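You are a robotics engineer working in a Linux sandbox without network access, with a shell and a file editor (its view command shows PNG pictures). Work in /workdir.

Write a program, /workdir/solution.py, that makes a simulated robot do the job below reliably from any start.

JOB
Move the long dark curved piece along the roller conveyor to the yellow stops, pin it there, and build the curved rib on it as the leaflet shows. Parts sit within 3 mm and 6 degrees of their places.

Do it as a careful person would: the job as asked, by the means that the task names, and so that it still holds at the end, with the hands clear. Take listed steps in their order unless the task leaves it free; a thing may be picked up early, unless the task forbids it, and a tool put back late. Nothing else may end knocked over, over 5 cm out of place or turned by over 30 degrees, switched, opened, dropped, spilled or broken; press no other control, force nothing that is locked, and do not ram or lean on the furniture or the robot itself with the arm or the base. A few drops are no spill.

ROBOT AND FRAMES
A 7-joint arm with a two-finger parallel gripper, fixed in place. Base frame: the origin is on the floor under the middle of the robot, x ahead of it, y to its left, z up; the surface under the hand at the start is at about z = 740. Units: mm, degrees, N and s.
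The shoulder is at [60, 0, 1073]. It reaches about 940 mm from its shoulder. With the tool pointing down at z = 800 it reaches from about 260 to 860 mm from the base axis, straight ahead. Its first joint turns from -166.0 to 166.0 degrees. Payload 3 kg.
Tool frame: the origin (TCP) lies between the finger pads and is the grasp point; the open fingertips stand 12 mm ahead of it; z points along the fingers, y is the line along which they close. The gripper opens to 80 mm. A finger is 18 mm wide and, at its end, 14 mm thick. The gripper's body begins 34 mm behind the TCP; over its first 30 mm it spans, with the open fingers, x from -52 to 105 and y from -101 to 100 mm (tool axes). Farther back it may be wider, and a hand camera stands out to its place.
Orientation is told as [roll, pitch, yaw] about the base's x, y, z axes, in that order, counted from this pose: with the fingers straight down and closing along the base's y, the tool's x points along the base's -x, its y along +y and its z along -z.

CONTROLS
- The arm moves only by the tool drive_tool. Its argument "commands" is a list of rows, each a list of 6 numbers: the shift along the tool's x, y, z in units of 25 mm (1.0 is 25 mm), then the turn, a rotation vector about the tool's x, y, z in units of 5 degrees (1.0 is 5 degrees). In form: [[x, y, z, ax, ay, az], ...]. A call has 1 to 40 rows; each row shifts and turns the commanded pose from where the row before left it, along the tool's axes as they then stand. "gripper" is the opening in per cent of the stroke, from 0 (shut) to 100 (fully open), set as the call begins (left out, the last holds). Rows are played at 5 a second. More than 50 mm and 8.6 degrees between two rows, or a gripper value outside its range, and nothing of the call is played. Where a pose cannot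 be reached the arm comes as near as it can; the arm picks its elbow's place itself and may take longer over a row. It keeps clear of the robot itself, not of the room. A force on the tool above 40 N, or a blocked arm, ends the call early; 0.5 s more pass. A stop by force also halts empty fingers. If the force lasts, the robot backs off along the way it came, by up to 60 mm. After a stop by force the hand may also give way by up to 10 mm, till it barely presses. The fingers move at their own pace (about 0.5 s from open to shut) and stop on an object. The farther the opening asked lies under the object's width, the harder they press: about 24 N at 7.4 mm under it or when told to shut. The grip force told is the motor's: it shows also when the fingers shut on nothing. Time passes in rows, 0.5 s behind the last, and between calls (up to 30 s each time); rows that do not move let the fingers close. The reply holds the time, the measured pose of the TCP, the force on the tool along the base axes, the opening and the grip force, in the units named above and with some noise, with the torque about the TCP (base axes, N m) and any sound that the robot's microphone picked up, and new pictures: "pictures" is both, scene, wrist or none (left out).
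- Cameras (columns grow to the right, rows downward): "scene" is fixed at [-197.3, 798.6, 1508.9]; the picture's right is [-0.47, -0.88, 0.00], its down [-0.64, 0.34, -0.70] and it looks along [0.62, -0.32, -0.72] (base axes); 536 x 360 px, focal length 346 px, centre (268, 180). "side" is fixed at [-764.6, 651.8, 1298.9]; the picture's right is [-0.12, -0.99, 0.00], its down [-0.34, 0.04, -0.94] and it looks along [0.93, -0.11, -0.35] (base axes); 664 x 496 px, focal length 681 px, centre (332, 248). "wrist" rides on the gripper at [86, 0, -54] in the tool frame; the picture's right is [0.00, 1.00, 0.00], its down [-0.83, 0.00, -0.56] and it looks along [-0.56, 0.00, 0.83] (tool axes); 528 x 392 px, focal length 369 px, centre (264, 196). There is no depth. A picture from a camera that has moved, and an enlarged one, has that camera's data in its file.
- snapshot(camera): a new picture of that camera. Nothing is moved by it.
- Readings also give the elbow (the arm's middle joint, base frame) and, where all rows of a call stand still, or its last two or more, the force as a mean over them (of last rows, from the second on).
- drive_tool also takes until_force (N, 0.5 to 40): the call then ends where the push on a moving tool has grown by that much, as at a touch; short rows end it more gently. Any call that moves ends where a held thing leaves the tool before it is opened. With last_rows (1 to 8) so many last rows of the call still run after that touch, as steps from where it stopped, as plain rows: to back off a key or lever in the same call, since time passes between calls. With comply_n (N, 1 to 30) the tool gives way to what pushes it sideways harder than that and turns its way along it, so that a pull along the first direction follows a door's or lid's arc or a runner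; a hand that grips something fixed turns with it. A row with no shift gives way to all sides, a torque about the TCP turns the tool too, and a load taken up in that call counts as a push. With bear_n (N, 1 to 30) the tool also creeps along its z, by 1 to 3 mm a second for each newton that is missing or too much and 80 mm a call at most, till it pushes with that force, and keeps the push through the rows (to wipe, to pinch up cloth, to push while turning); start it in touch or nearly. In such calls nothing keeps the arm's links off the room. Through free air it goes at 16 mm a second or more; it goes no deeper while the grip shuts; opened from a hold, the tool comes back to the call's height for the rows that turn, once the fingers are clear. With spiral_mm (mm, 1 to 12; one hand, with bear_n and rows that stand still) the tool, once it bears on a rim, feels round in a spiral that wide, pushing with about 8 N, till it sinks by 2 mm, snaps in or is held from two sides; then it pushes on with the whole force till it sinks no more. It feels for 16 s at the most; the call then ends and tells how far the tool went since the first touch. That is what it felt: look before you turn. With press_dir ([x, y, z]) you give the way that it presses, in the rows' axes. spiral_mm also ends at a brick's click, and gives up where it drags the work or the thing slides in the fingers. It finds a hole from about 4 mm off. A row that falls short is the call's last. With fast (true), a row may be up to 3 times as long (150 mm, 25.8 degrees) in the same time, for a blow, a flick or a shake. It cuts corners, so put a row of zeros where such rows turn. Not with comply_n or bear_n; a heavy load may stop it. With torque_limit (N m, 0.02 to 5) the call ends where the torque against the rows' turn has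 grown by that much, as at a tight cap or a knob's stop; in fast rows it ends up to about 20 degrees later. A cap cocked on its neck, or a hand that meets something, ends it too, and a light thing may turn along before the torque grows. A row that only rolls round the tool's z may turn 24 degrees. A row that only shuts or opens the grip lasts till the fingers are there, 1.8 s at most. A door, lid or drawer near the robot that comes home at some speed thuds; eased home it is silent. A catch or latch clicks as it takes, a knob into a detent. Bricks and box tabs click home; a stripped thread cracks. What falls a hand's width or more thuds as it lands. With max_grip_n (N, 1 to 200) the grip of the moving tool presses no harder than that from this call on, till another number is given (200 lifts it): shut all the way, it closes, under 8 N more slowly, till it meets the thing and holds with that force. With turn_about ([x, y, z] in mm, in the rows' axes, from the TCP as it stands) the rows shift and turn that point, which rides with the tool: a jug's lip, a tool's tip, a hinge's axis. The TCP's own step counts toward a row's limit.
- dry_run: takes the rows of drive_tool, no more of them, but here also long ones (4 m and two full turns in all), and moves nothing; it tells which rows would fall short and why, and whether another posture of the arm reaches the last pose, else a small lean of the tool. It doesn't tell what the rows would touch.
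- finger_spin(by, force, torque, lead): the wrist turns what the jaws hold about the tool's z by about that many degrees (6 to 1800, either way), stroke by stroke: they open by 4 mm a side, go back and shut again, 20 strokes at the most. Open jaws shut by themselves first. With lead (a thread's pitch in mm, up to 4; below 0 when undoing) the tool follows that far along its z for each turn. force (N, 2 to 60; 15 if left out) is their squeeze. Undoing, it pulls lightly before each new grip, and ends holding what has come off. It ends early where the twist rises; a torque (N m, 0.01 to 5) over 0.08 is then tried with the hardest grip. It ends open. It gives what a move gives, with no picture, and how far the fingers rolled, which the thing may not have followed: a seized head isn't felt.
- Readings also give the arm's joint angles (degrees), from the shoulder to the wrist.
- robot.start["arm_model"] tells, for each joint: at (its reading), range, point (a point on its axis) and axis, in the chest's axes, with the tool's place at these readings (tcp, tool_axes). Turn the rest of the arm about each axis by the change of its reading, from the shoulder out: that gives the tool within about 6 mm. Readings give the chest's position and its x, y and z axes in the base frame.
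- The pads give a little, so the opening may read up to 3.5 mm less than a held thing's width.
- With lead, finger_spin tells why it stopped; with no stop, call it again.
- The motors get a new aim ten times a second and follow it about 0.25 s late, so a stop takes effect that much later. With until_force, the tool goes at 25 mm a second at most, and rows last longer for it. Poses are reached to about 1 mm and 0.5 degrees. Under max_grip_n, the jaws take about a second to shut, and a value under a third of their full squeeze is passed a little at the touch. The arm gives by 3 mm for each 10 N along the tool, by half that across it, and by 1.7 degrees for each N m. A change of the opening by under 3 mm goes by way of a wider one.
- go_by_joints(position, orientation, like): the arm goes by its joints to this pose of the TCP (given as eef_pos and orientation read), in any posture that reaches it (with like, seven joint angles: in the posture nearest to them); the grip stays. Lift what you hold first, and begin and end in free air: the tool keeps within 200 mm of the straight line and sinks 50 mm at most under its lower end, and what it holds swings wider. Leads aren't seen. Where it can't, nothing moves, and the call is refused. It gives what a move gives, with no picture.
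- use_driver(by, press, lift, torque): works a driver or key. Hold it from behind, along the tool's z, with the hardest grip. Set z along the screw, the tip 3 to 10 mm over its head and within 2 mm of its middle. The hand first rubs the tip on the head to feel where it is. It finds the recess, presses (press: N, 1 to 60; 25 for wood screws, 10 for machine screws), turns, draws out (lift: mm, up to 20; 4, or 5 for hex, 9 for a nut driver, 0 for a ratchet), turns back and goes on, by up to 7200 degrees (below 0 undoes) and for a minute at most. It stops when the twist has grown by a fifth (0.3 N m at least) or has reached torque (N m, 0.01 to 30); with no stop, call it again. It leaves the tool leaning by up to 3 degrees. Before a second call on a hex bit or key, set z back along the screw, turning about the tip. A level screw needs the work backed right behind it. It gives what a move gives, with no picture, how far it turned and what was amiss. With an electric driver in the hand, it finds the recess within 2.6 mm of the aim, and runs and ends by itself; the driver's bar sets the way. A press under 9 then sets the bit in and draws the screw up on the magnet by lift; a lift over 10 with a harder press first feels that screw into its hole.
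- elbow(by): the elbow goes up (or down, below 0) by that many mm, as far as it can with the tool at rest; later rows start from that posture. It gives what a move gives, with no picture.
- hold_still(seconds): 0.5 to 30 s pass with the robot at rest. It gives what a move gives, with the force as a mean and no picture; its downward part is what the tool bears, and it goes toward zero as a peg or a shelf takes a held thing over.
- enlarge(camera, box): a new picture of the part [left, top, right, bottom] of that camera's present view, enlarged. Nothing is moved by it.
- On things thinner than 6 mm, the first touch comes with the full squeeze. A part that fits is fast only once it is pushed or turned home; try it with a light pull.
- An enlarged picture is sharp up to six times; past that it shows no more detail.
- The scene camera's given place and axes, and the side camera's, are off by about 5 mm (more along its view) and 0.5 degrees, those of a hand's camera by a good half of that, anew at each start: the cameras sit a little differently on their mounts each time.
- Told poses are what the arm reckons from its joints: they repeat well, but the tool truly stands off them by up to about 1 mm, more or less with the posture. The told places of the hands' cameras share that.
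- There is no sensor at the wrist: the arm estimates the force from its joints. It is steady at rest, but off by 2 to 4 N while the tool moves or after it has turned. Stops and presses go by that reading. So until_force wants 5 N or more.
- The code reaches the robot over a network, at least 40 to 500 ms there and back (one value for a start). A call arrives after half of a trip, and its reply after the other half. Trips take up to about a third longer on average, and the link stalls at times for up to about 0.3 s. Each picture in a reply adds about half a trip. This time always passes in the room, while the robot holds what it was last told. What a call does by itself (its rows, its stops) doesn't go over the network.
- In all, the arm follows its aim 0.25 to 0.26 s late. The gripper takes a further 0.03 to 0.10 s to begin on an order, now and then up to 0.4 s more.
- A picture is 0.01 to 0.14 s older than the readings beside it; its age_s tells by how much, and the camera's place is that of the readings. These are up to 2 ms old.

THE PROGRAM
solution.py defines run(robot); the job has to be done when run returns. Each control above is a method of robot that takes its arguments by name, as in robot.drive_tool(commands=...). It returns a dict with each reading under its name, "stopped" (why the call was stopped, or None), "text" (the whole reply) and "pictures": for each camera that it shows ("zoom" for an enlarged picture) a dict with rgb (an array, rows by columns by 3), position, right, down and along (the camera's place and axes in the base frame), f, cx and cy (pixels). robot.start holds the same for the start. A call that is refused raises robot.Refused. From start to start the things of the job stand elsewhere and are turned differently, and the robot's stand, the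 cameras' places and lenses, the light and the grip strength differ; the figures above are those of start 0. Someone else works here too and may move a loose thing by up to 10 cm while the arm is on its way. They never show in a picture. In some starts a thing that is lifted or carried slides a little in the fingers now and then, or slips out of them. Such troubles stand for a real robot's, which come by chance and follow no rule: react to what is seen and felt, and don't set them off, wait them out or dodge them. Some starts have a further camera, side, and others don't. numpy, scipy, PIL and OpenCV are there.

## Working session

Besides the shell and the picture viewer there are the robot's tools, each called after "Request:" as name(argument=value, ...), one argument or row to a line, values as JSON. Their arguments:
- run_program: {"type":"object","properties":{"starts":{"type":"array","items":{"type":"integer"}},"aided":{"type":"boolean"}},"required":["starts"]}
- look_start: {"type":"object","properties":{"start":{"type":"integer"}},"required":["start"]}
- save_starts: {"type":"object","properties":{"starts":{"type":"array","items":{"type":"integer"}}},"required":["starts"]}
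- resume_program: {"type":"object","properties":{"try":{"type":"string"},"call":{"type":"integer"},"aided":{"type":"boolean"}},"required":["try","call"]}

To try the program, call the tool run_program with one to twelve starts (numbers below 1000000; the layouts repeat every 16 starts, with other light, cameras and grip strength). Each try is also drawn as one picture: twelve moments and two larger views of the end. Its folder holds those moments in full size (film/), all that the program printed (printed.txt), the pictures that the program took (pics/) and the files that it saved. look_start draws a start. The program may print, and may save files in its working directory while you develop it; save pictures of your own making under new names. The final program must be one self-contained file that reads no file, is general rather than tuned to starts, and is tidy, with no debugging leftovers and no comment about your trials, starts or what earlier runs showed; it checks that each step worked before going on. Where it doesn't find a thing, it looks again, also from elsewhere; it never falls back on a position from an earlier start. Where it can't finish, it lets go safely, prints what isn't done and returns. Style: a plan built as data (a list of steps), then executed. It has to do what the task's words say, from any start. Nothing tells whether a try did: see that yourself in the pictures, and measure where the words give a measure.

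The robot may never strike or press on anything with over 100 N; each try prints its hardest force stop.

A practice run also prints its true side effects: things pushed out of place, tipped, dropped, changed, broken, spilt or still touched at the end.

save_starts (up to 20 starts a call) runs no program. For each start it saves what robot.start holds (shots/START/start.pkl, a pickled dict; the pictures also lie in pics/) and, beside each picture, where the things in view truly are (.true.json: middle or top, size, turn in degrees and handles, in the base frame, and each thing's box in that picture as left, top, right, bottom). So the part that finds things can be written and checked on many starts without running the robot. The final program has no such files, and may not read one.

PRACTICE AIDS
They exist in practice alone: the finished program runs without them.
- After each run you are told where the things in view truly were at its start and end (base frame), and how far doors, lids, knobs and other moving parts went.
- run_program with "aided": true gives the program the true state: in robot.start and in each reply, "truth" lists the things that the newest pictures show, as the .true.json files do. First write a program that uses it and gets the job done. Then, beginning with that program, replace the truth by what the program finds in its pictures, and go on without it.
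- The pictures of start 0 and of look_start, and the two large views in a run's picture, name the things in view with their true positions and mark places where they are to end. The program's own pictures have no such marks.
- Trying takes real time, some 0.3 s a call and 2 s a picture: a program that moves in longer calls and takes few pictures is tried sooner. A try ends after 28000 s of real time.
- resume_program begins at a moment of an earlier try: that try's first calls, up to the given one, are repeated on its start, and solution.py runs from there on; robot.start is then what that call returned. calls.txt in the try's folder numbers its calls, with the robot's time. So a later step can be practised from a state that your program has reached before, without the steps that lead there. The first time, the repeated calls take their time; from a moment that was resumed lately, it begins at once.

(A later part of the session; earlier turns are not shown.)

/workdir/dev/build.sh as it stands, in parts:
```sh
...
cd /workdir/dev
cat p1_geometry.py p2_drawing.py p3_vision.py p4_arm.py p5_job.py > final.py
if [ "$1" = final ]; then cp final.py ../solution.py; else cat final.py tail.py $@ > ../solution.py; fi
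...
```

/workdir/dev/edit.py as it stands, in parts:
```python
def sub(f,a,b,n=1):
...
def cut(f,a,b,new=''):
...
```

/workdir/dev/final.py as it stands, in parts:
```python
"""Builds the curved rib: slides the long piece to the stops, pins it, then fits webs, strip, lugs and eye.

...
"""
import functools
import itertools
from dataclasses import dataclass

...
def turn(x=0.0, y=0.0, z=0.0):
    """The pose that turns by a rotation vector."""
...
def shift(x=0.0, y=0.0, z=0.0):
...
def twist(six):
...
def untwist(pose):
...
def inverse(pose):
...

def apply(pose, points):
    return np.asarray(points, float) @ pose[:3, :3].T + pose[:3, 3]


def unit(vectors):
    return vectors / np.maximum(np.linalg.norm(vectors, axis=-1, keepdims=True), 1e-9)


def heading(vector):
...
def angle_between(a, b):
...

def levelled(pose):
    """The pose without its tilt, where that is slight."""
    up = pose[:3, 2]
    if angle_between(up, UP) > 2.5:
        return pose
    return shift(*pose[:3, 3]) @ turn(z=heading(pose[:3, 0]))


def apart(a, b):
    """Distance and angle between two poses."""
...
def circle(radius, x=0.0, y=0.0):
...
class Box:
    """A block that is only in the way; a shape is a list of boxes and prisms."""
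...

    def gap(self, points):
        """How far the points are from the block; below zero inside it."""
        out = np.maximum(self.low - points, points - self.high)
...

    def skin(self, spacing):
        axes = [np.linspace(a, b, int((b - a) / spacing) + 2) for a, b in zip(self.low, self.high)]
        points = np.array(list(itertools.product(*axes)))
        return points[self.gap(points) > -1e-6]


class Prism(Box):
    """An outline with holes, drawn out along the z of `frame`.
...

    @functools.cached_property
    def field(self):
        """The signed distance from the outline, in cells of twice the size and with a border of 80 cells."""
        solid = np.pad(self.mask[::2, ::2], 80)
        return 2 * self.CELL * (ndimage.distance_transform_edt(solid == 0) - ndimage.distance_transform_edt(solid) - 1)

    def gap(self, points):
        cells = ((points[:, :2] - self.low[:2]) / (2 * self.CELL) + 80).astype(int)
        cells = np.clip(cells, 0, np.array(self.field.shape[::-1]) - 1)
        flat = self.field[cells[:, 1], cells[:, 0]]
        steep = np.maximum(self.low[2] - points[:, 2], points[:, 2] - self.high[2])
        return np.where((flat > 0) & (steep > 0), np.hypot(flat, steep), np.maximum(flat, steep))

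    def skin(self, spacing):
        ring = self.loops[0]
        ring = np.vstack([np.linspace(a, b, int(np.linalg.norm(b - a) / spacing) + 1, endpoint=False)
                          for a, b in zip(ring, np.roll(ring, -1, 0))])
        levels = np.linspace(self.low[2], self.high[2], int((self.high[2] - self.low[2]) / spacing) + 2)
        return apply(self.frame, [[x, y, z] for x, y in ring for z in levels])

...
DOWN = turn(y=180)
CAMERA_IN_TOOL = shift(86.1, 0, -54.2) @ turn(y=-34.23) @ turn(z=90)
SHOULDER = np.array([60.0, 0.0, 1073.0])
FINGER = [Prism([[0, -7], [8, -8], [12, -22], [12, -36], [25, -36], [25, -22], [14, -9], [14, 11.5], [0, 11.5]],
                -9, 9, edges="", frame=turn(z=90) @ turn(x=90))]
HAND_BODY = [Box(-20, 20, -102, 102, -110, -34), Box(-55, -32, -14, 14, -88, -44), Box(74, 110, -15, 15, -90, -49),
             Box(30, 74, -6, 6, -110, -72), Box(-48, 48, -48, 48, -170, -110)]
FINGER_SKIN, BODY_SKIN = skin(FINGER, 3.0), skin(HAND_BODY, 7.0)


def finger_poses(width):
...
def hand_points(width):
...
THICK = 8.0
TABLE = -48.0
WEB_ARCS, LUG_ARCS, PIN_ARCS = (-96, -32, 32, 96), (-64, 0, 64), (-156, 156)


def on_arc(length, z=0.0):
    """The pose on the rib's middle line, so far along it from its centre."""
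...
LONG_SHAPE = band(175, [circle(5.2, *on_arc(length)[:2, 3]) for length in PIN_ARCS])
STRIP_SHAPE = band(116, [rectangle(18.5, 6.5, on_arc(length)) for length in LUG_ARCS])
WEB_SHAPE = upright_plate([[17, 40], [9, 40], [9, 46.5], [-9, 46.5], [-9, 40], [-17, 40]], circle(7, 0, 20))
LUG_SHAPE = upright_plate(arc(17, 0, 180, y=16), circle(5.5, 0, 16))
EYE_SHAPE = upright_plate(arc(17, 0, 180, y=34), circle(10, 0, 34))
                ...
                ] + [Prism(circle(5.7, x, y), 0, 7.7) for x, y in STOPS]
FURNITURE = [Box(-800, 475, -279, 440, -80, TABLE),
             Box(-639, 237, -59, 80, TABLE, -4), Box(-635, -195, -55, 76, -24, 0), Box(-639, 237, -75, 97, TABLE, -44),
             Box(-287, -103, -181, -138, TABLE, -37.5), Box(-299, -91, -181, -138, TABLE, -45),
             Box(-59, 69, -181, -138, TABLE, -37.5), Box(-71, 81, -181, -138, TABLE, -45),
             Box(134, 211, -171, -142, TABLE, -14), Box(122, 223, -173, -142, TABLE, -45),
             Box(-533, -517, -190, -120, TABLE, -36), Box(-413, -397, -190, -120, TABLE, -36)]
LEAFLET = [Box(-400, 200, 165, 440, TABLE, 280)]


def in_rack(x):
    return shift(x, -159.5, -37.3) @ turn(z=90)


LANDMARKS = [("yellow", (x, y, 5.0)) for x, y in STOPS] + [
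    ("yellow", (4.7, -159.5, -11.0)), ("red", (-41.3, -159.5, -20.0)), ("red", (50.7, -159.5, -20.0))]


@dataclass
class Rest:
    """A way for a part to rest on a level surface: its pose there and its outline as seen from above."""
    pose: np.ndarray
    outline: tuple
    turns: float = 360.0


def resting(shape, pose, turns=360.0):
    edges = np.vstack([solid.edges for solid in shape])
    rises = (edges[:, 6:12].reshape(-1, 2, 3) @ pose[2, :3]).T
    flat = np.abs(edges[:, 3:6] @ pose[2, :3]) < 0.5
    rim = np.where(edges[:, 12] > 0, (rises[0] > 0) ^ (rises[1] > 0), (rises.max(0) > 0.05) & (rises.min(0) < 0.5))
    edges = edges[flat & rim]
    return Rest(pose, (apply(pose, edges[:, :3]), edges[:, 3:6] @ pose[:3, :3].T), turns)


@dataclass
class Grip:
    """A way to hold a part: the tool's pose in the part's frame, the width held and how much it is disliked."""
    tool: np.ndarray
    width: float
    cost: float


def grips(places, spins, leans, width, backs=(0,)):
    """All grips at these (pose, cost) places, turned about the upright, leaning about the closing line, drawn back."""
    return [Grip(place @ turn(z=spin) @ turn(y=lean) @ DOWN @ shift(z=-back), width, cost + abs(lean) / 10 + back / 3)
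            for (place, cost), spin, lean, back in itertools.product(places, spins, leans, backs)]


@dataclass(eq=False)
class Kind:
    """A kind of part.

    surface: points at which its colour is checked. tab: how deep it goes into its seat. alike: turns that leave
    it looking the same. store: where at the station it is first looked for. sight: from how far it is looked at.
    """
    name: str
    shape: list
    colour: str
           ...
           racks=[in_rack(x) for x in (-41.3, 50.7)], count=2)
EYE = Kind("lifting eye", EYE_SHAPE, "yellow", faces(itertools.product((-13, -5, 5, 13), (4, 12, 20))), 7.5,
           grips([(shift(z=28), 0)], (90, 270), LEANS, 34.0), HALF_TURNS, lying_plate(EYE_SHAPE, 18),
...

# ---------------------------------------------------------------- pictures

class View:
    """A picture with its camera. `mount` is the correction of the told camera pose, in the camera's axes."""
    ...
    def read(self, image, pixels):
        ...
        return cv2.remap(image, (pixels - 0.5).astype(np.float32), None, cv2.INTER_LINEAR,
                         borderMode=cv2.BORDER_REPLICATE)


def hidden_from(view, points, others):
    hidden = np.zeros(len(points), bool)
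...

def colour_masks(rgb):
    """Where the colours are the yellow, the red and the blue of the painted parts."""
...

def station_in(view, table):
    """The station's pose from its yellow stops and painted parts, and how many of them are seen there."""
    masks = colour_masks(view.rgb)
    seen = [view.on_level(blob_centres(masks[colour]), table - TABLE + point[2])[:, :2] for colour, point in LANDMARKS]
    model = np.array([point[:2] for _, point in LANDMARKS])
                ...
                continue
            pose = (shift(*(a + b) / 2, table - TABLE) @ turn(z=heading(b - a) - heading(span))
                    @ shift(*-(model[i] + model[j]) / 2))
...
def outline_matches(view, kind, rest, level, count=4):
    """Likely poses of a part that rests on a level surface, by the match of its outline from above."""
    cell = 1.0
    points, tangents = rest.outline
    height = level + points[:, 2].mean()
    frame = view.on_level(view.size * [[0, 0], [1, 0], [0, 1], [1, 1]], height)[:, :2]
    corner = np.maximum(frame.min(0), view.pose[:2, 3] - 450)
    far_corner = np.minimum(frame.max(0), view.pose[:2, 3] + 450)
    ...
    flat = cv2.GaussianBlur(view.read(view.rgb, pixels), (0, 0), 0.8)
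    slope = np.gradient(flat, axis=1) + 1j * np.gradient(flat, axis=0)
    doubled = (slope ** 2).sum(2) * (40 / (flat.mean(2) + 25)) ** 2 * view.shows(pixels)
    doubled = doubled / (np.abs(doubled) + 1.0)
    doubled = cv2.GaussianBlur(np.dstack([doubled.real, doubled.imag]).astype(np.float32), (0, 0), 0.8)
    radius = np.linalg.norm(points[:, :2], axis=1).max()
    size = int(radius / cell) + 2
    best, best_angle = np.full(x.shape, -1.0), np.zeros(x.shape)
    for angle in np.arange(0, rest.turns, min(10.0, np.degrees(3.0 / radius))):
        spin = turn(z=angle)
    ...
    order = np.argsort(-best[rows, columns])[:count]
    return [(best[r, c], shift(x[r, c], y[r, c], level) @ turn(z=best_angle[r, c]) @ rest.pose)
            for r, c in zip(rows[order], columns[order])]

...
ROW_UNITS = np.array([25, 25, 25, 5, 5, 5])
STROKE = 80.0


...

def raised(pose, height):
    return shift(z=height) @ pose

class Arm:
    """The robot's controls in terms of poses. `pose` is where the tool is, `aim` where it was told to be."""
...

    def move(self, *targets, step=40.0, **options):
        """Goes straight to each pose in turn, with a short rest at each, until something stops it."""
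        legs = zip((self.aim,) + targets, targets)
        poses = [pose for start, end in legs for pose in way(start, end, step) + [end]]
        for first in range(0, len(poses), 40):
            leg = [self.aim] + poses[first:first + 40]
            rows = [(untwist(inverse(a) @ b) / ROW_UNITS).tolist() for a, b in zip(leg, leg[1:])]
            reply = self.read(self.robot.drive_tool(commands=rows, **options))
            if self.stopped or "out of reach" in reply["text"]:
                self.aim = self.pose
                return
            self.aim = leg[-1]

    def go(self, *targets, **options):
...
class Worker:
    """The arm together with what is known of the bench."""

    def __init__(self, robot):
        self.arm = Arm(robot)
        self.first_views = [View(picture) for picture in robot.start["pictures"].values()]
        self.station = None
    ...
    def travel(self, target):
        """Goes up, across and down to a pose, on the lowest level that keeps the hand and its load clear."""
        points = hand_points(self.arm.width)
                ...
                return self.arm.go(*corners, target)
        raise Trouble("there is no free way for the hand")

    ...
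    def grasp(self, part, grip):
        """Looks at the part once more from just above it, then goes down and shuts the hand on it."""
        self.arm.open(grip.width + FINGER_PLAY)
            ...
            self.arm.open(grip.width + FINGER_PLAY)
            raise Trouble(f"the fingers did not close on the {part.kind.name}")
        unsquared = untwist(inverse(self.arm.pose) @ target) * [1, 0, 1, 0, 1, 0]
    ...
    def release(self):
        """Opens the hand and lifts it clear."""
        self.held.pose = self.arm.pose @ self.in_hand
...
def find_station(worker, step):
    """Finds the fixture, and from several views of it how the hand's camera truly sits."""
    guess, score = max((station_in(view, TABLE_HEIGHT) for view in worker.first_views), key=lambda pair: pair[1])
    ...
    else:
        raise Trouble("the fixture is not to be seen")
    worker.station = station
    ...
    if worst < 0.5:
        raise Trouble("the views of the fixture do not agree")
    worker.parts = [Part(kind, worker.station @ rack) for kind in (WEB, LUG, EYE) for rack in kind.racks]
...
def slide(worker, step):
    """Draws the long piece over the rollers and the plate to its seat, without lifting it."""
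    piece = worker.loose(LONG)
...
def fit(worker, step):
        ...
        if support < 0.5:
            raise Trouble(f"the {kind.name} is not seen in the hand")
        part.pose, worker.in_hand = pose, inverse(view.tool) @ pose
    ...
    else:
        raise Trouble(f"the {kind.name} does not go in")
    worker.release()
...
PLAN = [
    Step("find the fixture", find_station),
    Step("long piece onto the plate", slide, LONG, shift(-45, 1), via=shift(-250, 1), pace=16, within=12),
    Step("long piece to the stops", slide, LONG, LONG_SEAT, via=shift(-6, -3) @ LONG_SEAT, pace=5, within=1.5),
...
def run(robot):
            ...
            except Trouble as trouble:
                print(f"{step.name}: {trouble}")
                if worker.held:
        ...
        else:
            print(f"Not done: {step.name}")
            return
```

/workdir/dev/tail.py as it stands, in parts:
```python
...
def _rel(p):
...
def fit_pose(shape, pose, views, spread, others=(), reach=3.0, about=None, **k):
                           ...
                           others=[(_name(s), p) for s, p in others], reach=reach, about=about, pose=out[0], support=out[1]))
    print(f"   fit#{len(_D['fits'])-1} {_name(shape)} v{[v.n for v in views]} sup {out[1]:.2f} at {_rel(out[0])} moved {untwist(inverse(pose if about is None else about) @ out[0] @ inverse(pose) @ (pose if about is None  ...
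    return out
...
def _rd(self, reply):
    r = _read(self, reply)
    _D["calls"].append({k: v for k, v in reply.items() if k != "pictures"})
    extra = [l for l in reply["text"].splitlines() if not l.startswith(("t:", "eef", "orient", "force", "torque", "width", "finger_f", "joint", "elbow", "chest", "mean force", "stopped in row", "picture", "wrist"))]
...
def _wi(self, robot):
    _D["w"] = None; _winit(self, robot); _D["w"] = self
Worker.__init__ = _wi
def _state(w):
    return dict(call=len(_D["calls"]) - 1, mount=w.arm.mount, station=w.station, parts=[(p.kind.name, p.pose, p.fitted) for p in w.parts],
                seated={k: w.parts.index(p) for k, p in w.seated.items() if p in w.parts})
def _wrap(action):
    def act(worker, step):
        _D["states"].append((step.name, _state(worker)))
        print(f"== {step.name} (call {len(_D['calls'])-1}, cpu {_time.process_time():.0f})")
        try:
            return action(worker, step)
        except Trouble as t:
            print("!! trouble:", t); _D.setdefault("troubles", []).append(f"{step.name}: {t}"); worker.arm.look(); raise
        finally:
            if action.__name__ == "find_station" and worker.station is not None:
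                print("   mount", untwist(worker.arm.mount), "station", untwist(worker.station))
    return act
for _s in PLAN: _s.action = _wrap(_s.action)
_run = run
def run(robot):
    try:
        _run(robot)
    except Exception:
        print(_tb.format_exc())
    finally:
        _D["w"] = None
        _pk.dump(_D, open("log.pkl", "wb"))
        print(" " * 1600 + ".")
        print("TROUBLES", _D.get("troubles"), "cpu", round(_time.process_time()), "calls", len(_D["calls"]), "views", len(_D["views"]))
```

```bash
cd /workdir/dev && mkdir -p old && cp p*.py tail.py old/ && python3 - <<'E'
from edit import *
# ---- geometry
cut('p1_geometry.py','def levelled(','def apart(','''def levelled(pose):
    return shift(*pose[:3, 3]) @ turn(z=heading(pose[:3, 0]))


def raised(pose, height):
    return shift(z=height) @ pose


''')
sub('p1_geometry.py','''def apply(pose, points):
    return np.asarray(points, float) @ pose[:3, :3].T + pose[:3, 3]
''','''def apply(pose, points):
    return np.asarray(points, float) @ pose[:3, :3].T + pose[:3, 3]


def apply_each(poses, points):
    """The points as each of many poses places them."""
    return points @ poses[..., :3, :3].swapaxes(-1, -2) + poses[..., None, :3, 3]
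''')
cut('p1_geometry.py','    def gap(self, points):\n        """How far','class Prism(','''    def skin(self, spacing):
        axes = [np.linspace(a, b, int((b - a) / spacing) + 2) for a, b in zip(self.low, self.high)]
        points = np.array(list(itertools.product(*axes)))
        return points[((points == self.low) | (points == self.high)).any(1)]


''')
cut('p1_geometry.py','    @functools.cached_property\n    def field','    def skin(self, spacing):\n        ring')
cut('p1_geometry.py','        return apply(self.frame, [[x, y, z] for x, y in ring for z in levels])',None,'''        stride = round(spacing / self.CELL)
        face = np.argwhere(self.mask[::stride, ::stride])[:, ::-1] * stride * self.CELL + self.low[:2]
        return apply(self.frame, [[x, y, z] for x, y in ring for z in levels]
                     + [[x, y, z] for x, y in face for z in levels[[0, -1]]])


def skin(shape, spacing):
    """Points all over a shape."""
    return np.vstack([solid.skin(spacing) for solid in shape])
''')
sub('p1_geometry.py','import functools\n','import collections\nimport functools\n')
sub('p1_geometry.py','from dataclasses import dataclass','from dataclasses import dataclass, replace')
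cut('p4_arm.py','def raised(','class Arm')
sub('p4_arm.py','''    def move(self, *targets, step=40.0, **options):
        """Goes straight to each pose in turn, with a short rest at each, until something stops it."""
        legs = zip((self.aim,) + targets, targets)
        poses = [pose for start, end in legs for pose in way(start, end, step) + [end]]
        for first in range(0, len(poses), 40):
            leg = [self.aim] + poses[first:first + 40]
            rows = [(untwist(inverse(a) @ b) / ROW_UNITS).tolist() for a, b in zip(leg, leg[1:])]
            reply = self.read(self.robot.drive_tool(commands=rows, **options))
            if self.stopped or "out of reach" in reply["text"]:
                self.aim = self.pose
                return
            self.aim = leg[-1]
''','''    def route(self, targets, step):
        """Poses that lead straight to each target in turn, with a short rest at each."""
        return [pose for start, end in zip((self.aim,) + targets, targets) for pose in way(start, end, step) + [end]]

    def rows(self, poses):
        return [(untwist(inverse(a) @ b) / ROW_UNITS).tolist() for a, b in zip([self.aim] + poses, poses)]

    def reaches(self, *targets):
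        """Whether the arm could go through these poses; nothing moves."""
        poses = self.route(targets, 40.0)
        poses = poses[::-(len(poses) // MOST_ROWS + 1)][::-1]
        return "would fall short" not in self.robot.dry_run(commands=self.rows(poses))["text"]

    def move(self, *targets, step=40.0, **options):
        """Goes through these poses until something stops it."""
        poses = self.route(targets, step)
        for first in range(0, len(poses), MOST_ROWS):
            leg = poses[first:first + MOST_ROWS]
            reply = self.read(self.robot.drive_tool(commands=self.rows(leg), **options))
            if self.stopped or "out of reach" in reply["text"]:
                self.aim = self.pose
                return
            self.aim = leg[-1]
''')
sub('p4_arm.py','STROKE = 80.0\n','MOST_ROWS = 40\nSTROKE = 80.0\n')

# ---- drawing
sub('p2_drawing.py','''HAND_BODY = [Box(-20, 20, -102, 102, -110, -34), Box(-55, -32, -14, 14, -88, -44), Box(74, 110, -15, 15, -90, -49),
             Box(30, 74, -6, 6, -110, -72), Box(-48, 48, -48, 48, -170, -110)]
FINGER_SKIN, BODY_SKIN = skin(FINGER, 3.0), skin(HAND_BODY, 7.0)
''','''HAND_BODY = [Box(-20, 20, -102, 102, -110, -34), Box(-55, -32, -14, 14, -88, -44), Box(74, 110, -15, 15, -90, -49),
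             Box(30, 74, -6, 6, -110, -72), Box(-48, 48, -48, 48, -170, -110)]
FINGER_SKIN, BODY_SKIN = skin(FINGER, 4.0), skin(HAND_BODY, 8.0)
PAD_HALF_WIDTH, PAD_END = 9.0, 11.5
''')
cut('p2_drawing.py','FURNITURE = [','LANDMARKS =','''FURNITURE = [Box(-800, 475, -279, 440, -80, TABLE),
             Box(-639, 237, -59, 80, TABLE, -4), Box(-635, 195, -55, 76, -24, 0), Box(-639, 237, -75, 97, TABLE, -44),
             Box(-287, -103, -181, -138, TABLE, -37.5), Box(-299, -91, -181, -138, TABLE, -45),
             Box(-59, 69, -181, -138, TABLE, -37.5), Box(-71, 81, -181, -138, TABLE, -45),
             Box(134, 211, -171, -142, TABLE, -14), Box(122, 223, -173, -142, TABLE, -45),
             Box(-533, -517, -190, -120, TABLE, -36), Box(-413, -397, -190, -120, TABLE, -36),
             ] + [Box(x - 4, x + 4, y - 4, y + 4, 0, 7.7) for x, y in STOPS]
LEAFLET_STAND = Box(-400, 200, 165, 440, TABLE, 280)


class Ground:
    """The heights of the furniture and of the given parts over the bench, each widened by a margin."""
    CORNER = np.array([-900, -400])
    SIZE = np.array([1500, 900])

    def __init__(self, station, parts, margin):
        self.back = inverse(station)
        heights = np.full(self.SIZE, -TABLE_HEIGHT, np.float32)
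        for box in FURNITURE + [LEAFLET_STAND]:
            (x0, y0), (x1, y1) = self.cells(box.low), self.cells(box.high)
            heights[x0:x1, y0:y1] = np.maximum(heights[x0:x1, y0:y1], box.high[2])
        for part in parts:
            points = apply(self.back @ part.pose, part.kind.fine_skin)
            np.maximum.at(heights, self.cells(points), points[:, 2])
        self.heights = cv2.dilate(heights, np.ones((2 * margin + 1, 2 * margin + 1), np.uint8))

    def cells(self, points):
        return tuple(np.clip(points[..., k] - self.CORNER[k], 0, self.SIZE[k] - 1).astype(int) for k in (0, 1))

    def gap(self, poses, points):
        """For each pose, how far the points that ride with it could go down before they meet something."""
        placed = apply_each(self.back @ np.asarray(poses), points)
        return (placed[..., 2] - self.heights[self.cells(placed)]).min(-1)


''')
sub('p2_drawing.py','TABLE = -48.0\n','TABLE = -48.0\nTABLE_HEIGHT = 740.0\n')
cut('p2_drawing.py','@dataclass\nclass Grip',None,'''@dataclass
class Grip:
    """A way to hold a part: the tool's pose in the part's frame, the width held and how much it is disliked.

    The hand comes down open by `play` more than the width. With `feel` it goes on till it touches.
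    """
    tool: np.ndarray
    width: float
    cost: float
    feel: bool = False
    play: float = 14.0


def grips(places, spins, leans, width):
    """All grips at these (pose, cost) places, turned about the upright and leaning about the closing line."""
    return [Grip(place @ turn(z=spin) @ turn(y=lean) @ DOWN, width, cost + abs(lean) / 10)
            for (place, cost), spin, lean in itertools.product(places, spins, leans)]


def low_grips(rest, heights, width):
    """Grips on an upright part that lies on its side: the hand leans toward its top, a pad's corner all but down."""
    result = []
    for height, lean, side in itertools.product(heights, (50, 44, 38, 30), (-1, 1)):
        x, y, _ = apply(rest.pose, [0, 0, height])
        tool = (shift(x, y, 1.5) @ turn(z=heading(rest.pose[:3, 2])) @ turn(y=lean) @ turn(z=90 + 90 * side) @ DOWN
                @ shift(side * PAD_HALF_WIDTH, 0, -PAD_END))
        result.append(Grip(inverse(rest.pose) @ tool, width, 4 + (50 - lean) / 10 + abs(height - heights[0]) / 3, True))
    return result


@dataclass(eq=False)
class Kind:
    """A kind of part.

    surface: points at which its colour is checked. tab: how deep it goes into its seat. alike: turns that leave
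    it looking the same. rests: the first is how it is laid down, its top toward -y. racks: the slots that hold it.
    areas: where loose ones are first looked for. levels: the heights of what it may lie on. sight: from how far
    it is looked at.
    """
    name: str
    shape: list
    colour: str
    surface: np.ndarray
    tab: float
    grips: list
    alike: list
    rests: list
    racks: tuple = ()
    areas: tuple = ()
    levels: tuple = (TABLE + 2, 2.0, 55.0)
    sight: float = 200.0

    @functools.cached_property
    def skin(self):
        return skin(self.shape, 4.0)

    @functools.cached_property
    def fine_skin(self):
        return skin(self.shape, 1.0)

    def distance(self, a, b):
        """How far a part of this kind has to move from one pose to look as it does in the other."""
        return min(np.linalg.norm(apply(a, self.surface) - apply(b @ spin, self.surface), axis=1).max()
                   for spin in self.alike)


def plate_faces(xs, zs):
    rims = [[x, 0, z] for x in (-17, 17) for z in (3, 6, 9, 12, 15)]
    return np.array(list(itertools.product(xs, (-3, 3), zs)) + rims, float)


def band_faces(half_length):
    return np.array([apply(on_arc(length), [0, y, z]) for length in range(-half_length, half_length + 1, 10)
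                     for y in (-13, 13) for z in (0, THICK)])


def lying(shape, middle, half_thickness=3.0, turns=360.0):
    return resting(shape, shift(z=half_thickness) @ turn(x=90) @ shift(z=-middle), turns)


def in_rack(*places):
    return tuple(shift(x, -159.5, -37.3) @ turn(z=90) for x in places)


LEANS = (0, -6, 6, -12, 12, -18, 18, -24, 24)
HALF_TURNS = [turn(z=0), turn(z=180)]
LYING_PIN, LYING_WEB = lying(PIN_SHAPE, 12, 9.45), lying(WEB_SHAPE, 20, turns=180.0)
LYING_LUG, LYING_EYE = lying(LUG_SHAPE, 14), lying(EYE_SHAPE, 20)
PIN_SURFACE = np.array([[x, y, z] for x, y in circle(9.3)[::3] for z in (5, 13, 21)]
                       + [[x, y, 27.3] for x, y in circle(5)[::6]])

LONG = Kind("long curved piece", LONG_SHAPE, "", band_faces(170), 0.0,
            grips([(on_arc(length, 14), abs(length) / 40) for length in range(-160, 161, 20)], (0, 180), (0,), 34.0),
            [np.eye(4)], [resting(LONG_SHAPE, np.eye(4))], areas=[(-420, 0, 0)], levels=(0.0, TABLE), sight=280)
PIN = Kind("locating pin", PIN_SHAPE, "blue", PIN_SURFACE, 20.0,
           grips([(shift(z=14), 0), (shift(z=19), 1), (shift(z=25), 3)], range(0, 360, 15),
                 (0, -10, 10, -20, 20, -32, 32), 19.0) + low_grips(LYING_PIN, (14, 18), 19.0),
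           [turn(z=angle) for angle in range(0, 360, 15)],
           [LYING_PIN, resting(PIN_SHAPE, shift(z=20), 10.0), resting(PIN_SHAPE, shift(z=27.3) @ turn(x=180), 10.0)],
           areas=[(-30, -160, TABLE), (170, -160, TABLE)], levels=(TABLE + 2, 0.0))
WEB = Kind("web plate", WEB_SHAPE, "", plate_faces((-12, 12), (5, 15, 25, 35)), 7.5,
           grips([(shift(z=24), 0), (shift(z=32), 2)], (90, 270), LEANS, 34.0)
           + grips([(shift(z=24), 3), (shift(z=35), 4)], (0, 180), LEANS, 6.0) + low_grips(LYING_WEB, (26, 33), 34.0),
           HALF_TURNS, [LYING_WEB], racks=in_rack(-126.3, -172.3, -218.3, -264.3))
STRIP = Kind("short curved strip", STRIP_SHAPE, "", band_faces(110), 7.5,
             grips([(on_arc(length, z), abs(length) / 5 + z / 3) for length in (0, -10, 10, -20, 20)
                    for z in (3, 8, 11, 13.3)], (0, 180), LEANS, 34.0),
             [np.eye(4)], [resting(STRIP_SHAPE, np.eye(4))], areas=[(-460, -160, TABLE)],
             levels=(TABLE + 6, 2.0, 54.0), sight=240)
LUG = Kind("fixing lug", LUG_SHAPE, "red", plate_faces((-11, -8, 8, 11), (4, 12, 22)), 7.5,
           grips([(shift(z=16), 0), (shift(z=21), 2)], (0, 180), LEANS, 6.0) + low_grips(LYING_LUG, (14, 16), 34.0),
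           HALF_TURNS, [LYING_LUG], racks=in_rack(-41.3, 50.7))
EYE = Kind("lifting eye", EYE_SHAPE, "yellow", plate_faces((-13, -5, 5, 13), (4, 12, 20)), 7.5,
           grips([(shift(z=24), 0), (shift(z=30), 2)], (0, 180), LEANS, 6.0) + low_grips(LYING_EYE, (20, 27), 34.0),
           HALF_TURNS, [LYING_EYE], racks=in_rack(4.7))
KINDS = (LONG, PIN, WEB, STRIP, LUG, EYE)
''')

# ---- vision
sub('p3_vision.py','''def hidden_from(''','''    @functools.cached_property
    def edge_distances(self):
        """For each of a number of directions, how far each pixel is from an edge that runs that way."""
        doubled = doubled_slope(self.rgb)
        slope = 100 * np.sqrt(doubled)
        edges = cv2.Canny(slope.real.astype(np.int16), slope.imag.astype(np.int16), 120, 200, L2gradient=True) > 0
        runs = np.angle(-doubled)
        return np.array([ndimage.distance_transform_edt(~edges | (np.cos(runs - direction) < 0.85))
                         for direction in np.linspace(0, 2 * np.pi, DIRECTIONS, endpoint=False)])


def doubled_slope(rgb):
    """The square of the contrast's slope as a complex number, which is the same for both senses of an edge."""
    slope = np.gradient(rgb, axis=1) + 1j * np.gradient(rgb, axis=0)
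    return (slope ** 2).sum(2) * (40 / (rgb.mean(2) + 25)) ** 2


def hidden_from(''')
sub('p3_vision.py','''borderMode=cv2.BORDER_REPLICATE)


    @functools''','''borderMode=cv2.BORDER_REPLICATE)

    @functools''')
sub('p3_vision.py','class View:','DIRECTIONS = 12\n\n\nclass View:')
sub('p3_vision.py','''def colour_masks(rgb):''','''def edge_scores(view, edges, poses, reach):
    """For each of many poses, how near the edges that face the camera come to like edges of the picture."""
    local = (inverse(view.pose) @ poses).astype(np.float32)
    points = apply_each(local, edges[:, :3])
    eyes = -(local[:, None, :3, 3] @ local[:, :3, :3])[:, 0]
    first, second = (eyes @ normals.T > (normals * edges[:, :3]).sum(1) for normals in (edges[:, 6:9], edges[:, 9:12]))
    flat = points[..., :2] / points[..., 2:]
    pixels = view.centre + view.f * flat
    seen = np.where(edges[:, 12] > 0, first ^ second, first | second) & view.shows(pixels)
    tangents = (edges[:, 3:6] @ local[:, :3, :3].swapaxes(1, 2))[seen]
    runs = tangents[:, :2] - flat[seen] * tangents[:, 2:]
    direction = np.round(np.arctan2(runs[:, 1], runs[:, 0]) * DIRECTIONS / np.pi).astype(int) % DIRECTIONS
    column, row = pixels[seen].astype(int).T
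    misses = view.edge_distances[direction, row, column] * points[seen, 2] / view.f
    return np.bincount(np.nonzero(seen)[0], np.maximum(0, 1 - misses / reach), len(poses)) / (seen.sum(1) + 5)


def scatter_search(kind, pose, views, spread, about, ground=None):
    """The pose that suits the views best among many that are scattered round a guess, ever more narrowly.

    `spread` is as for fit_pose. With a ground, the first ones are made to rest on it.
    """
    random = np.random.default_rng(0)
    edges = random.permutation(np.vstack([solid.edges for solid in kind.shape]).astype(np.float32))[:320]
    poses = pose[None]
    for count, share, reach in ((12000, 1.0, 5.0), (4000, 0.35, 3.5), (3000, 0.15, 2.5), (2000, 0.06, 1.5)):
        noise = random.normal(size=(count, 6)) * spread * share
        moves = np.tile(np.eye(4), (count, 1, 1))
        moves[:, :3, :3], moves[:, :3, 3] = Rotation.from_rotvec(noise[:, 3:], degrees=True).as_matrix(), noise[:, :3]
        poses = about @ moves @ inverse(about) @ poses[random.integers(len(poses), size=count)]
        if ground and share == 1.0:
            poses[:, 2, 3] -= ground.gap(poses, edges[:, :3])
        poses = poses[np.argsort(-sum(edge_scores(view, edges, poses, reach) for view in views))[:50]]
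    return poses[0]


def colour_masks(rgb):''')
sub('p3_vision.py','''    slope = np.gradient(flat, axis=1) + 1j * np.gradient(flat, axis=0)
    doubled = (slope ** 2).sum(2) * (40 / (flat.mean(2) + 25)) ** 2 * view.shows(pixels)
''','''    doubled = doubled_slope(flat) * view.shows(pixels)
''')
sub('p3_vision.py','''    cell = 1.0
    points, tangents = rest.outline
''','''    points, tangents = rest.outline
    radius = np.linalg.norm(points[:, :2], axis=1).max()
    cell = 1.0 if radius < 60 else 2.0
''')
sub('p3_vision.py','''    radius = np.linalg.norm(points[:, :2], axis=1).max()
    size =''','''    size =''')
sub('p3_vision.py','np.degrees(3.0 / radius)','np.degrees(2.5 * cell / radius)')
sub('p3_vision.py','def station_in(view, table):','def station_in(view):')
sub('p3_vision.py','table - TABLE + point[2]','TABLE_HEIGHT - TABLE + point[2]')
sub('p3_vision.py','table - TABLE)','TABLE_HEIGHT - TABLE)')
sub('p3_vision.py','''    return [(best[r, c], shift(x[r, c], y[r, c], level) @ turn(z=best_angle[r, c]) @ rest.pose)
            for''','''    return [shift(x[r, c], y[r, c], level) @ turn(z=best_angle[r, c]) @ rest.pose
            for''')
E
cat > p5_job.py <<'E'


# ---------------------------------------------------------------- the worker

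HOVER = 50.0
TRAVEL_MARGIN = 10
SAG = 22.0
RELEASE_PLAY = 12.0
TOLERANCE = 3.0
SEARCH_SPOTS = np.array([[x, y, TABLE] for x in (-690, -460, -230, 0, 230, 400) for y in (-160, 40)], float)
LAYING_SPOTS = np.array([[x, -228, TABLE] for x in range(-330, 300, 60)] + [[-345, -150, TABLE]], float)


@dataclass(eq=False)
class Part:
    kind: Kind
    pose: np.ndarray

    @property
    def middle(self):
        return apply(self.pose, self.kind.surface.mean(0))

    def sits_at(self, pose):
        return self.kind.distance(self.pose, pose) < TOLERANCE


class Worker:
    """The arm together with what is known of the bench.

    `parts` are those whose poses are known; the poses of the `missing` ones tell where to look first.
    `done` gives, for the name of each finished step, the part that it has put in place.
    """

    def __init__(self, robot):
        self.arm = Arm(robot)
        self.first_views = [View(picture) for picture in robot.start["pictures"].values()]
        self.station = None
        self.parts, self.missing, self.done = [], [], {}
        self.held = self.in_hand = None

    def things(self, *without):
        """What may hide a part, as (shape, pose) pairs."""
        return [(FURNITURE, self.station)] + [(part.kind.shape, part.pose) for part in self.parts if part not in without]

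    def ground(self, margin, *without):
        station = shift(z=-TABLE_HEIGHT) if self.station is None else self.station
        return Ground(station, [part for part in self.parts if part not in without + (self.held,)], margin)

    def forget(self, part):
        """Counts a part as missing, and the steps that placed it as not done."""
        self.parts.remove(part)
        self.missing.append(part)
        self.done = {name: placed for name, placed in self.done.items() if placed is not part}

    # ------------------------------------------------------------ moving and looking

    def travel(self, target):
        """Goes up, across and down to a pose, on the lowest level that keeps the hand and its load clear."""
        ground, points = self.ground(TRAVEL_MARGIN), hand_points(self.arm.width)
        if self.held:
            sagged = inverse(self.arm.pose) @ raised(self.arm.pose @ self.in_hand, -SAG)
            points = np.vstack([points, apply(sagged, self.held.kind.skin)])
        ends = self.arm.aim, target
        for level in min(end[2, 3] for end in ends) + np.arange(0, 400, 10):
            first, second = [raised(end, max(0.0, level - end[2, 3])) for end in ends]
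            if ground.gap([first] + way(first, second, 15), points).min() > TRAVEL_MARGIN:
                corners = [corner for corner, end in zip((first, second), ends) if corner[2, 3] > end[2, 3] + 0.1]
                return self.arm.go(*corners, target, step=30.0 if self.held else 40.0)
        raise Trouble("there is no free way for the hand")

    def look_at(self, point, distance, *angles):
        """Pictures of a point from those (yaw, pitch) angles that can be reached.

        Yaw 0 is from the robot's side; pitch 34 looks straight down.
        """
        camera = (CAMERA_IN_TOOL @ shift(z=distance))[:3, 3]
        ground, views = self.ground(20), []
        for yaw, pitch in angles:
            for lean in range(0, 45, 4):
                tool = (shift(*point) @ turn(z=heading(point - SHOULDER)) @ turn(y=-lean) @ turn(z=yaw)
                        @ turn(y=pitch) @ DOWN @ shift(*-camera))
                if strain(tool) < np.inf and stretch(tool) < 695 and ground.gap(tool, hand_points(STROKE)) > 20:
                    self.travel(tool)
                    views.append(self.arm.look())
                    break
        return views

    def fitted(self, part, guess, views, spread, reach):
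        """The pose near a guess in which the views show the part, and how well they do."""
        kind, others = part.kind, self.things(part)
        pose, support = fit_pose(kind.shape, guess, views, spread, others, reach, shift(*Part(kind, guess).middle))
        painted = max(colour_share(view, kind, pose, others) for view in views) > 0.5
        return pose, support * painted

    def measure(self, part, views, spread, reach=3.0, least=0.55):
        """Corrects a part's pose by the views; a part that they do not show there is missing."""
        pose, support = self.fitted(part, part.pose, views, spread, reach)
        if support < least:
            self.forget(part)
            raise Trouble(f"the {part.kind.name} is not where it should be")
        part.pose = pose

    # ------------------------------------------------------------ finding parts

    def sightings(self, view, sought):
        """Poses in which a view seems to show a missing part, the likeliest first."""
        kind, ground = sought.kind, self.ground(0)
        guesses = [guess for rest, level in itertools.product(kind.rests, kind.levels)
                   for guess in outline_matches(view, kind, rest, self.station[2, 3] + level)
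                   if -25 < ground.gap(guess, kind.skin) < 25]
        fits = [self.fitted(sought, guess, [view], (3, 3, 3, 4, 4, 4), 4.0) for guess in [sought.pose] + guesses]
        poses, pixels = [], [view.project(part.middle) for part in self.parts if part.kind is kind]
        for pose, support in sorted(fits, key=lambda pair: -pair[1]):
            pixel = view.project(Part(kind, pose).middle)
            if support > 0.45 and all(np.linalg.norm(pixel - other) > 12 for other in pixels):
                poses.append(pose)
                pixels.append(pixel)
        return poses

    def examine(self, sought, guess, view):
        """Takes a closer look at a sighting, and gives the part's pose if it is truly there."""
        kind, ground, middle = sought.kind, self.ground(0), Part(sought.kind, guess).middle
        views = [view] + self.look_at(middle, kind.sight, (0, -5))
        pose, support = self.fitted(sought, guess, views, (4, 4, 4, 6, 6, 4), 5.0)
        if support < 0.8:
            views += self.look_at(middle, kind.sight, (50, 25))
            about = shift(*middle) @ turn(z=heading(guess[:3, 0]))
            width, length = np.abs(apply(inverse(about) @ guess, kind.skin)).max(0)[1::-1]
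            spread = 6, 6, 6, min(30, 700 / width), min(30, 900 / length), 300 / max(width, length)
            tilted = scatter_search(kind, guess, views, spread, about, ground)
            pose, support = max((self.fitted(sought, start, views, (3, 3, 3, 6, 6, 4), 3.0) for start in (pose, tilted)),
                                key=lambda pair: pair[1])
        known = any(kind.distance(pose, part.pose) < 8 for part in self.parts if part.kind is kind)
        if support < 0.7 or len(views) < 2 or known:
            return None
        if kind.distance(pose, sought.pose) < 8:
            return pose
        return self.settled(kind, pose) if abs(ground.gap(pose, kind.skin)) < 6 else None

    def settled(self, kind, pose):
        """The pose made to rest squarely on the ground, where it all but does."""
        for rest, spin in itertools.product(kind.rests, kind.alike):
            square = levelled(pose @ spin @ inverse(rest.pose)) @ rest.pose
            if np.abs(apply(square, kind.surface) - apply(pose @ spin, kind.surface)).max() < 1.6:
                gap = self.ground(0).gap(square, kind.skin)
                return raised(square, -gap) if abs(gap) < 3 else square
        return pose

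    def search(self, sought):
        """Looks over the bench, first where a missing part is thought to be, until it is found."""
        spots = sorted(apply(self.station, SEARCH_SPOTS), key=lambda spot: np.linalg.norm(spot - sought.middle))
        looks = [(spot, (0, 25)) for spot in [sought.middle] + spots]
        looks[3:3] = [(sought.middle, angles) for angles in ((0, -10), (80, 0), (-80, 0))]
        for spot, angles in looks:
            for view in self.look_at(spot, 340, angles):
                for guess in self.sightings(view, sought)[:3]:
                    pose = self.examine(sought, guess, view)
                    if pose is not None:
                        sought.pose = pose
                        self.missing.remove(sought)
                        self.parts.append(sought)
                        return
        raise Trouble(f"a {sought.kind.name} is nowhere to be seen")

    def loose(self, kind):
        """The parts of a kind that are not yet fitted, all of them found."""
        for sought in [part for part in self.missing if part.kind is kind]:
            self.search(sought)
        return [part for part in self.parts if part.kind is kind and (kind is LONG or part not in self.done.values())]

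    # ------------------------------------------------------------ gripping

    def choose_grip(self, part, grips, outlook):
        """The cost of the easiest grip that has room and suits the work, and that grip.

        outlook(part, in_hand, width) gives the cost of the work and the tool's pose at its end.
        """
        roomy, tight = self.ground(4, part), self.ground(1, part)
        least, best = np.inf, None
        for cost, grip in sorted(((grip.cost + strain(part.pose @ grip.tool), grip) for grip in grips),
                                 key=lambda pair: pair[0]):
            tool = part.pose @ grip.tool
            if cost >= least:
                break
            if roomy.gap(tool, hand_points(grip.width + grip.play)) < 0.5:
                cost, grip = cost + 3, replace(grip, play=7.0)
                if tight.gap(tool, hand_points(grip.width + grip.play)) < 0.5:
                    continue
            further, end = outlook(part, inverse(grip.tool), grip.width)
            if cost + further < least and self.arm.reaches(raised(tool, HOVER), tool, raised(end, HOVER), end):
                least, best = cost + further, grip
        return least, best

    def rough_grips(self, part):
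        """Grips from above, as deep as there is room for, that need not be square to the part."""
        ground, cloud = self.ground(1, part), apply(part.pose, part.kind.fine_skin[::3])
        size = np.linalg.norm(cloud - part.middle, axis=1).max()
        for yaw, roll, lean, offset in itertools.product(range(0, 360, 15), (0, -4, 4, -12, 12), (0, -20, 20),
                                                         size * np.array([0, -0.15, 0.15, -0.3, 0.3])):
            tool = shift(*part.middle) @ turn(z=yaw) @ shift(offset) @ turn(roll, lean) @ DOWN
            local = apply(inverse(tool), cloud)
            across = local[np.abs(local[:, 0]) < PAD_HALF_WIDTH, 1]
            if not len(across) or np.ptp(across) > STROKE - 12:
                continue
            tool = tool @ shift(y=(across.min() + across.max()) / 2)
            tool = raised(tool, max(0.0, 1 - ground.gap(tool, hand_points(np.ptp(across) + 7))))
            local = apply(inverse(tool), cloud)
            pinched = local[(np.abs(local[:, 0]) < PAD_HALF_WIDTH) & (local[:, 2] < PAD_END - 1.5)]
            if len(pinched) < 10 or np.ptp(pinched[:, 1]) < 0.8 * np.ptp(across) or local[:, 2].min() < -32:
                continue
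            sides = [pinched[sign * pinched[:, 1] > (sign * pinched[:, 1]).max() - 1].mean(0) for sign in (1, -1)]
            skew = angle_between(sides[0] - sides[1], np.array([0.0, 1.0, 0.0]))
            shallow = max(sides[0][2], sides[1][2], 4.0)
            off_centre = np.linalg.norm((apply(tool, (sides[0] + sides[1]) / 2) - part.middle)[:2])
            cost = (skew / 8) ** 2 + shallow + off_centre / 5 + abs(roll) / 4 + abs(lean) / 10
            yield Grip(inverse(part.pose) @ tool, np.ptp(across), cost, feel=shallow > 4)

    def grasp(self, part, grip):
        """Looks at the part once more from just above it, then goes down and shuts the hand on it."""
        self.arm.open(grip.width + grip.play)
        self.travel(raised(part.pose @ grip.tool, HOVER))
        self.measure(part, [self.arm.look()], (2, 2, 0.7, 0, 0, 2))
        target = part.pose @ grip.tool
        self.arm.go(raised(target, 40), step=15)
        self.arm.lower(target[2, 3] - (5 if grip.feel else 0), 7.0)
        if self.arm.stopped:
            self.arm.move(raised(self.arm.aim, 1.0))
        if self.arm.pose[2, 3] < target[2, 3] + 4:
            self.arm.open(0.0)
        if not 0.6 * grip.width < self.arm.width < grip.width + 3:
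            self.arm.open(grip.width + grip.play)
            self.forget(part)
            raise Trouble(f"the fingers did not close on the {part.kind.name}")
        unsquared = untwist(inverse(self.arm.pose) @ target) * [1, 0, 1, 0, 1, 0]
        self.held, self.in_hand = part, twist(unsquared) @ inverse(grip.tool)

    def pick_up(self, kind, outlook):
        """Takes a loose part in a grip that suits the work; one that lies awkwardly is first laid out afresh."""
        for _ in range(3):
            parts = self.loose(kind)
            choices = [self.choose_grip(part, kind.grips, outlook) + (part,) for part in parts]
            _, grip, part = min(choices, key=lambda choice: choice[0])
            if grip:
                self.grasp(part, grip)
                return self.arm.go(raised(self.arm.pose, 15), step=8)
            part = max(parts, key=lambda part: not any(part.sits_at(self.station @ rack) for rack in kind.racks))
            _, grip = self.choose_grip(part, self.rough_grips(part), self.place_to_lay)
            if not grip:
                break
            self.grasp(part, grip)
            self.lay_down()
        raise Trouble(f"the {kind.name} cannot be gripped as it lies")

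    def look_in_hand(self):
        """Finds how the held part truly sits between the fingers, and gives the picture."""
        part, view = self.held, self.arm.look()
        kind, others = part.kind, self.things(part)
        part.pose = view.tool @ self.in_hand
        pose, support = fit_pose(kind.shape, part.pose, [view], (0.6, 0.6, 1.5, 0.5, 1, 0.5), others, 3.0, view.tool)
        guess = scatter_search(kind, raised(part.pose, -8), [view], (4, 0.3, 9, 2, 15, 0.5), view.tool)
        slid, slid_support = fit_pose(kind.shape, guess, [view], (2, 0.6, 2, 2, 4, 0.5), others, 2.0, view.tool)
        if max(support, slid_support) < 0.55:
            raise Trouble(f"the {kind.name} is not seen in the hand")
        part.pose = slid if slid_support > support + 0.1 else pose
        self.in_hand = inverse(view.tool) @ part.pose
        return view

    def release(self):
        """Opens the hand and lifts it clear."""
        self.held.pose = self.arm.pose @ self.in_hand
        self.held = None
        self.arm.open(self.arm.width + RELEASE_PLAY)
        self.arm.go(raised(self.arm.aim, HOVER), step=20)

    # ------------------------------------------------------------ putting things right

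    def place_to_lay(self, part, in_hand, width):
        """The cost of laying a held part on a clear piece of the table, and the tool's pose for it."""
        kind, ground, hand = part.kind, self.ground(15, part), hand_points(width + RELEASE_PLAY)
        least, best = np.inf, None
        for spot in LAYING_SPOTS:
            laid = self.station @ shift(*spot) @ kind.rests[0].pose
            if ground.gap(laid, kind.skin) < -1:
                continue
            for spin, most in itertools.product(kind.alike[::len(kind.alike) // 8 + 1], (45, 25)):
                tool = laid @ spin @ inverse(in_hand)
                lean = lean_and_yaw(tool)[0]
                excess = max(0.0, np.linalg.norm(lean) - most)
                tool = shift(*laid[:3, 3]) @ turn(*-unit(lean) * excess) @ shift(*-laid[:3, 3]) @ tool
                tool = raised(tool, -ground.gap(tool @ in_hand, kind.skin))
                cost = strain(tool) + excess / 10 + np.linalg.norm(tool[:3, 3] - part.middle) / 300
                if cost < least and ground.gap(tool, hand) > -0.5:
                    least, best = cost, tool
        return least, best

    def lay_down(self):
        """Puts the held part on a clear piece of the table, or for want of one on what is under it."""
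        part = self.held
        _, tool = self.place_to_lay(part, self.in_hand, self.arm.width)
        if tool is not None:
            self.travel(raised(tool, SAG + 15))
        self.arm.lower(self.station[2, 3] + TABLE, 7.0)
        self.forget(part)
        self.release()

    def recover(self):
        """Leaves the hand empty and clear after a trouble."""
        self.arm.stand(3)
        if self.held and self.arm.width < 2:
            part, self.held = self.held, None
            x, y, _ = (part.middle + self.arm.pose[:3, 3]) / 2
            part.pose = shift(x, y, self.station[2, 3] + TABLE)
            self.forget(part)
        if self.arm.pose[2, 3] < TABLE_HEIGHT + 150:
            self.arm.move(raised(self.arm.pose, 30), step=10)
        if self.held:
            self.lay_down()


# ---------------------------------------------------------------- the steps

def find_station(worker, step):
    """Finds the fixture, and from several views of it how the hand's camera truly sits."""
    guess, score = max(map(station_in, worker.first_views), key=lambda pair: pair[1])
    spots = [apply(turn(z=angle), [700, 0, TABLE_HEIGHT]) for angle in (30, 0, 60, -30, 90, -60)]
    if score > 2.5:
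        spots.insert(0, apply(guess, [0, -60, 0]))
    for view in (view for spot in spots for view in worker.look_at(spot, 400, (0, 15))):
        station, score = station_in(view)
        if score > 3.5:
            station, support = fit_pose(FIT_UP_PLATE, station, [view], (8, 8, 8, 0, 0, 2), reach=10.0)
            if support > 0.4:
                break
    else:
        raise Trouble("the fixture is not to be seen")
    worker.station = station
    views = ([view] + worker.look_at(apply(station, [150, 10, 0]), 220, (-80, 0), (0, -15), (0, 34), (100, 0))
             + worker.look_at(apply(station, [-140, 10, 0]), 220, (100, 10), (0, 10)))
    mount, station, worst = calibrate(views, station)
    if worst < 0.5:
        raise Trouble("the views of the fixture do not agree")
    worker.arm.mount, worker.station = mount, station
    worker.parts = [Part(kind, station @ rack) for kind in KINDS for rack in kind.racks]
    worker.missing = [Part(kind, station @ shift(*area)) for kind in KINDS for area in kind.areas]


def slide(worker, step):
    """Draws the long piece over the rollers and the plate to its seat, without lifting it."""
    piece, = worker.loose(LONG)
    via, goal = worker.station @ step.via, worker.station @ step.seat
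    route = [via, goal] if apply(inverse(via), piece.middle)[0] < 0 else [goal]
    ground = worker.ground(1, piece)

    def outlook(_, in_hand, width):
        tools = [raised(pose, piece.pose[2, 3] - pose[2, 3]) @ inverse(in_hand) for pose in [piece.pose] + route]
        sweep = [tool for start, end in zip(tools, tools[1:]) for tool in way(start, end, 6)]
        clear = min(ground.gap(sweep, hand_points(width)).min(), ground.gap(tools[-1], hand_points(width + RELEASE_PLAY)))
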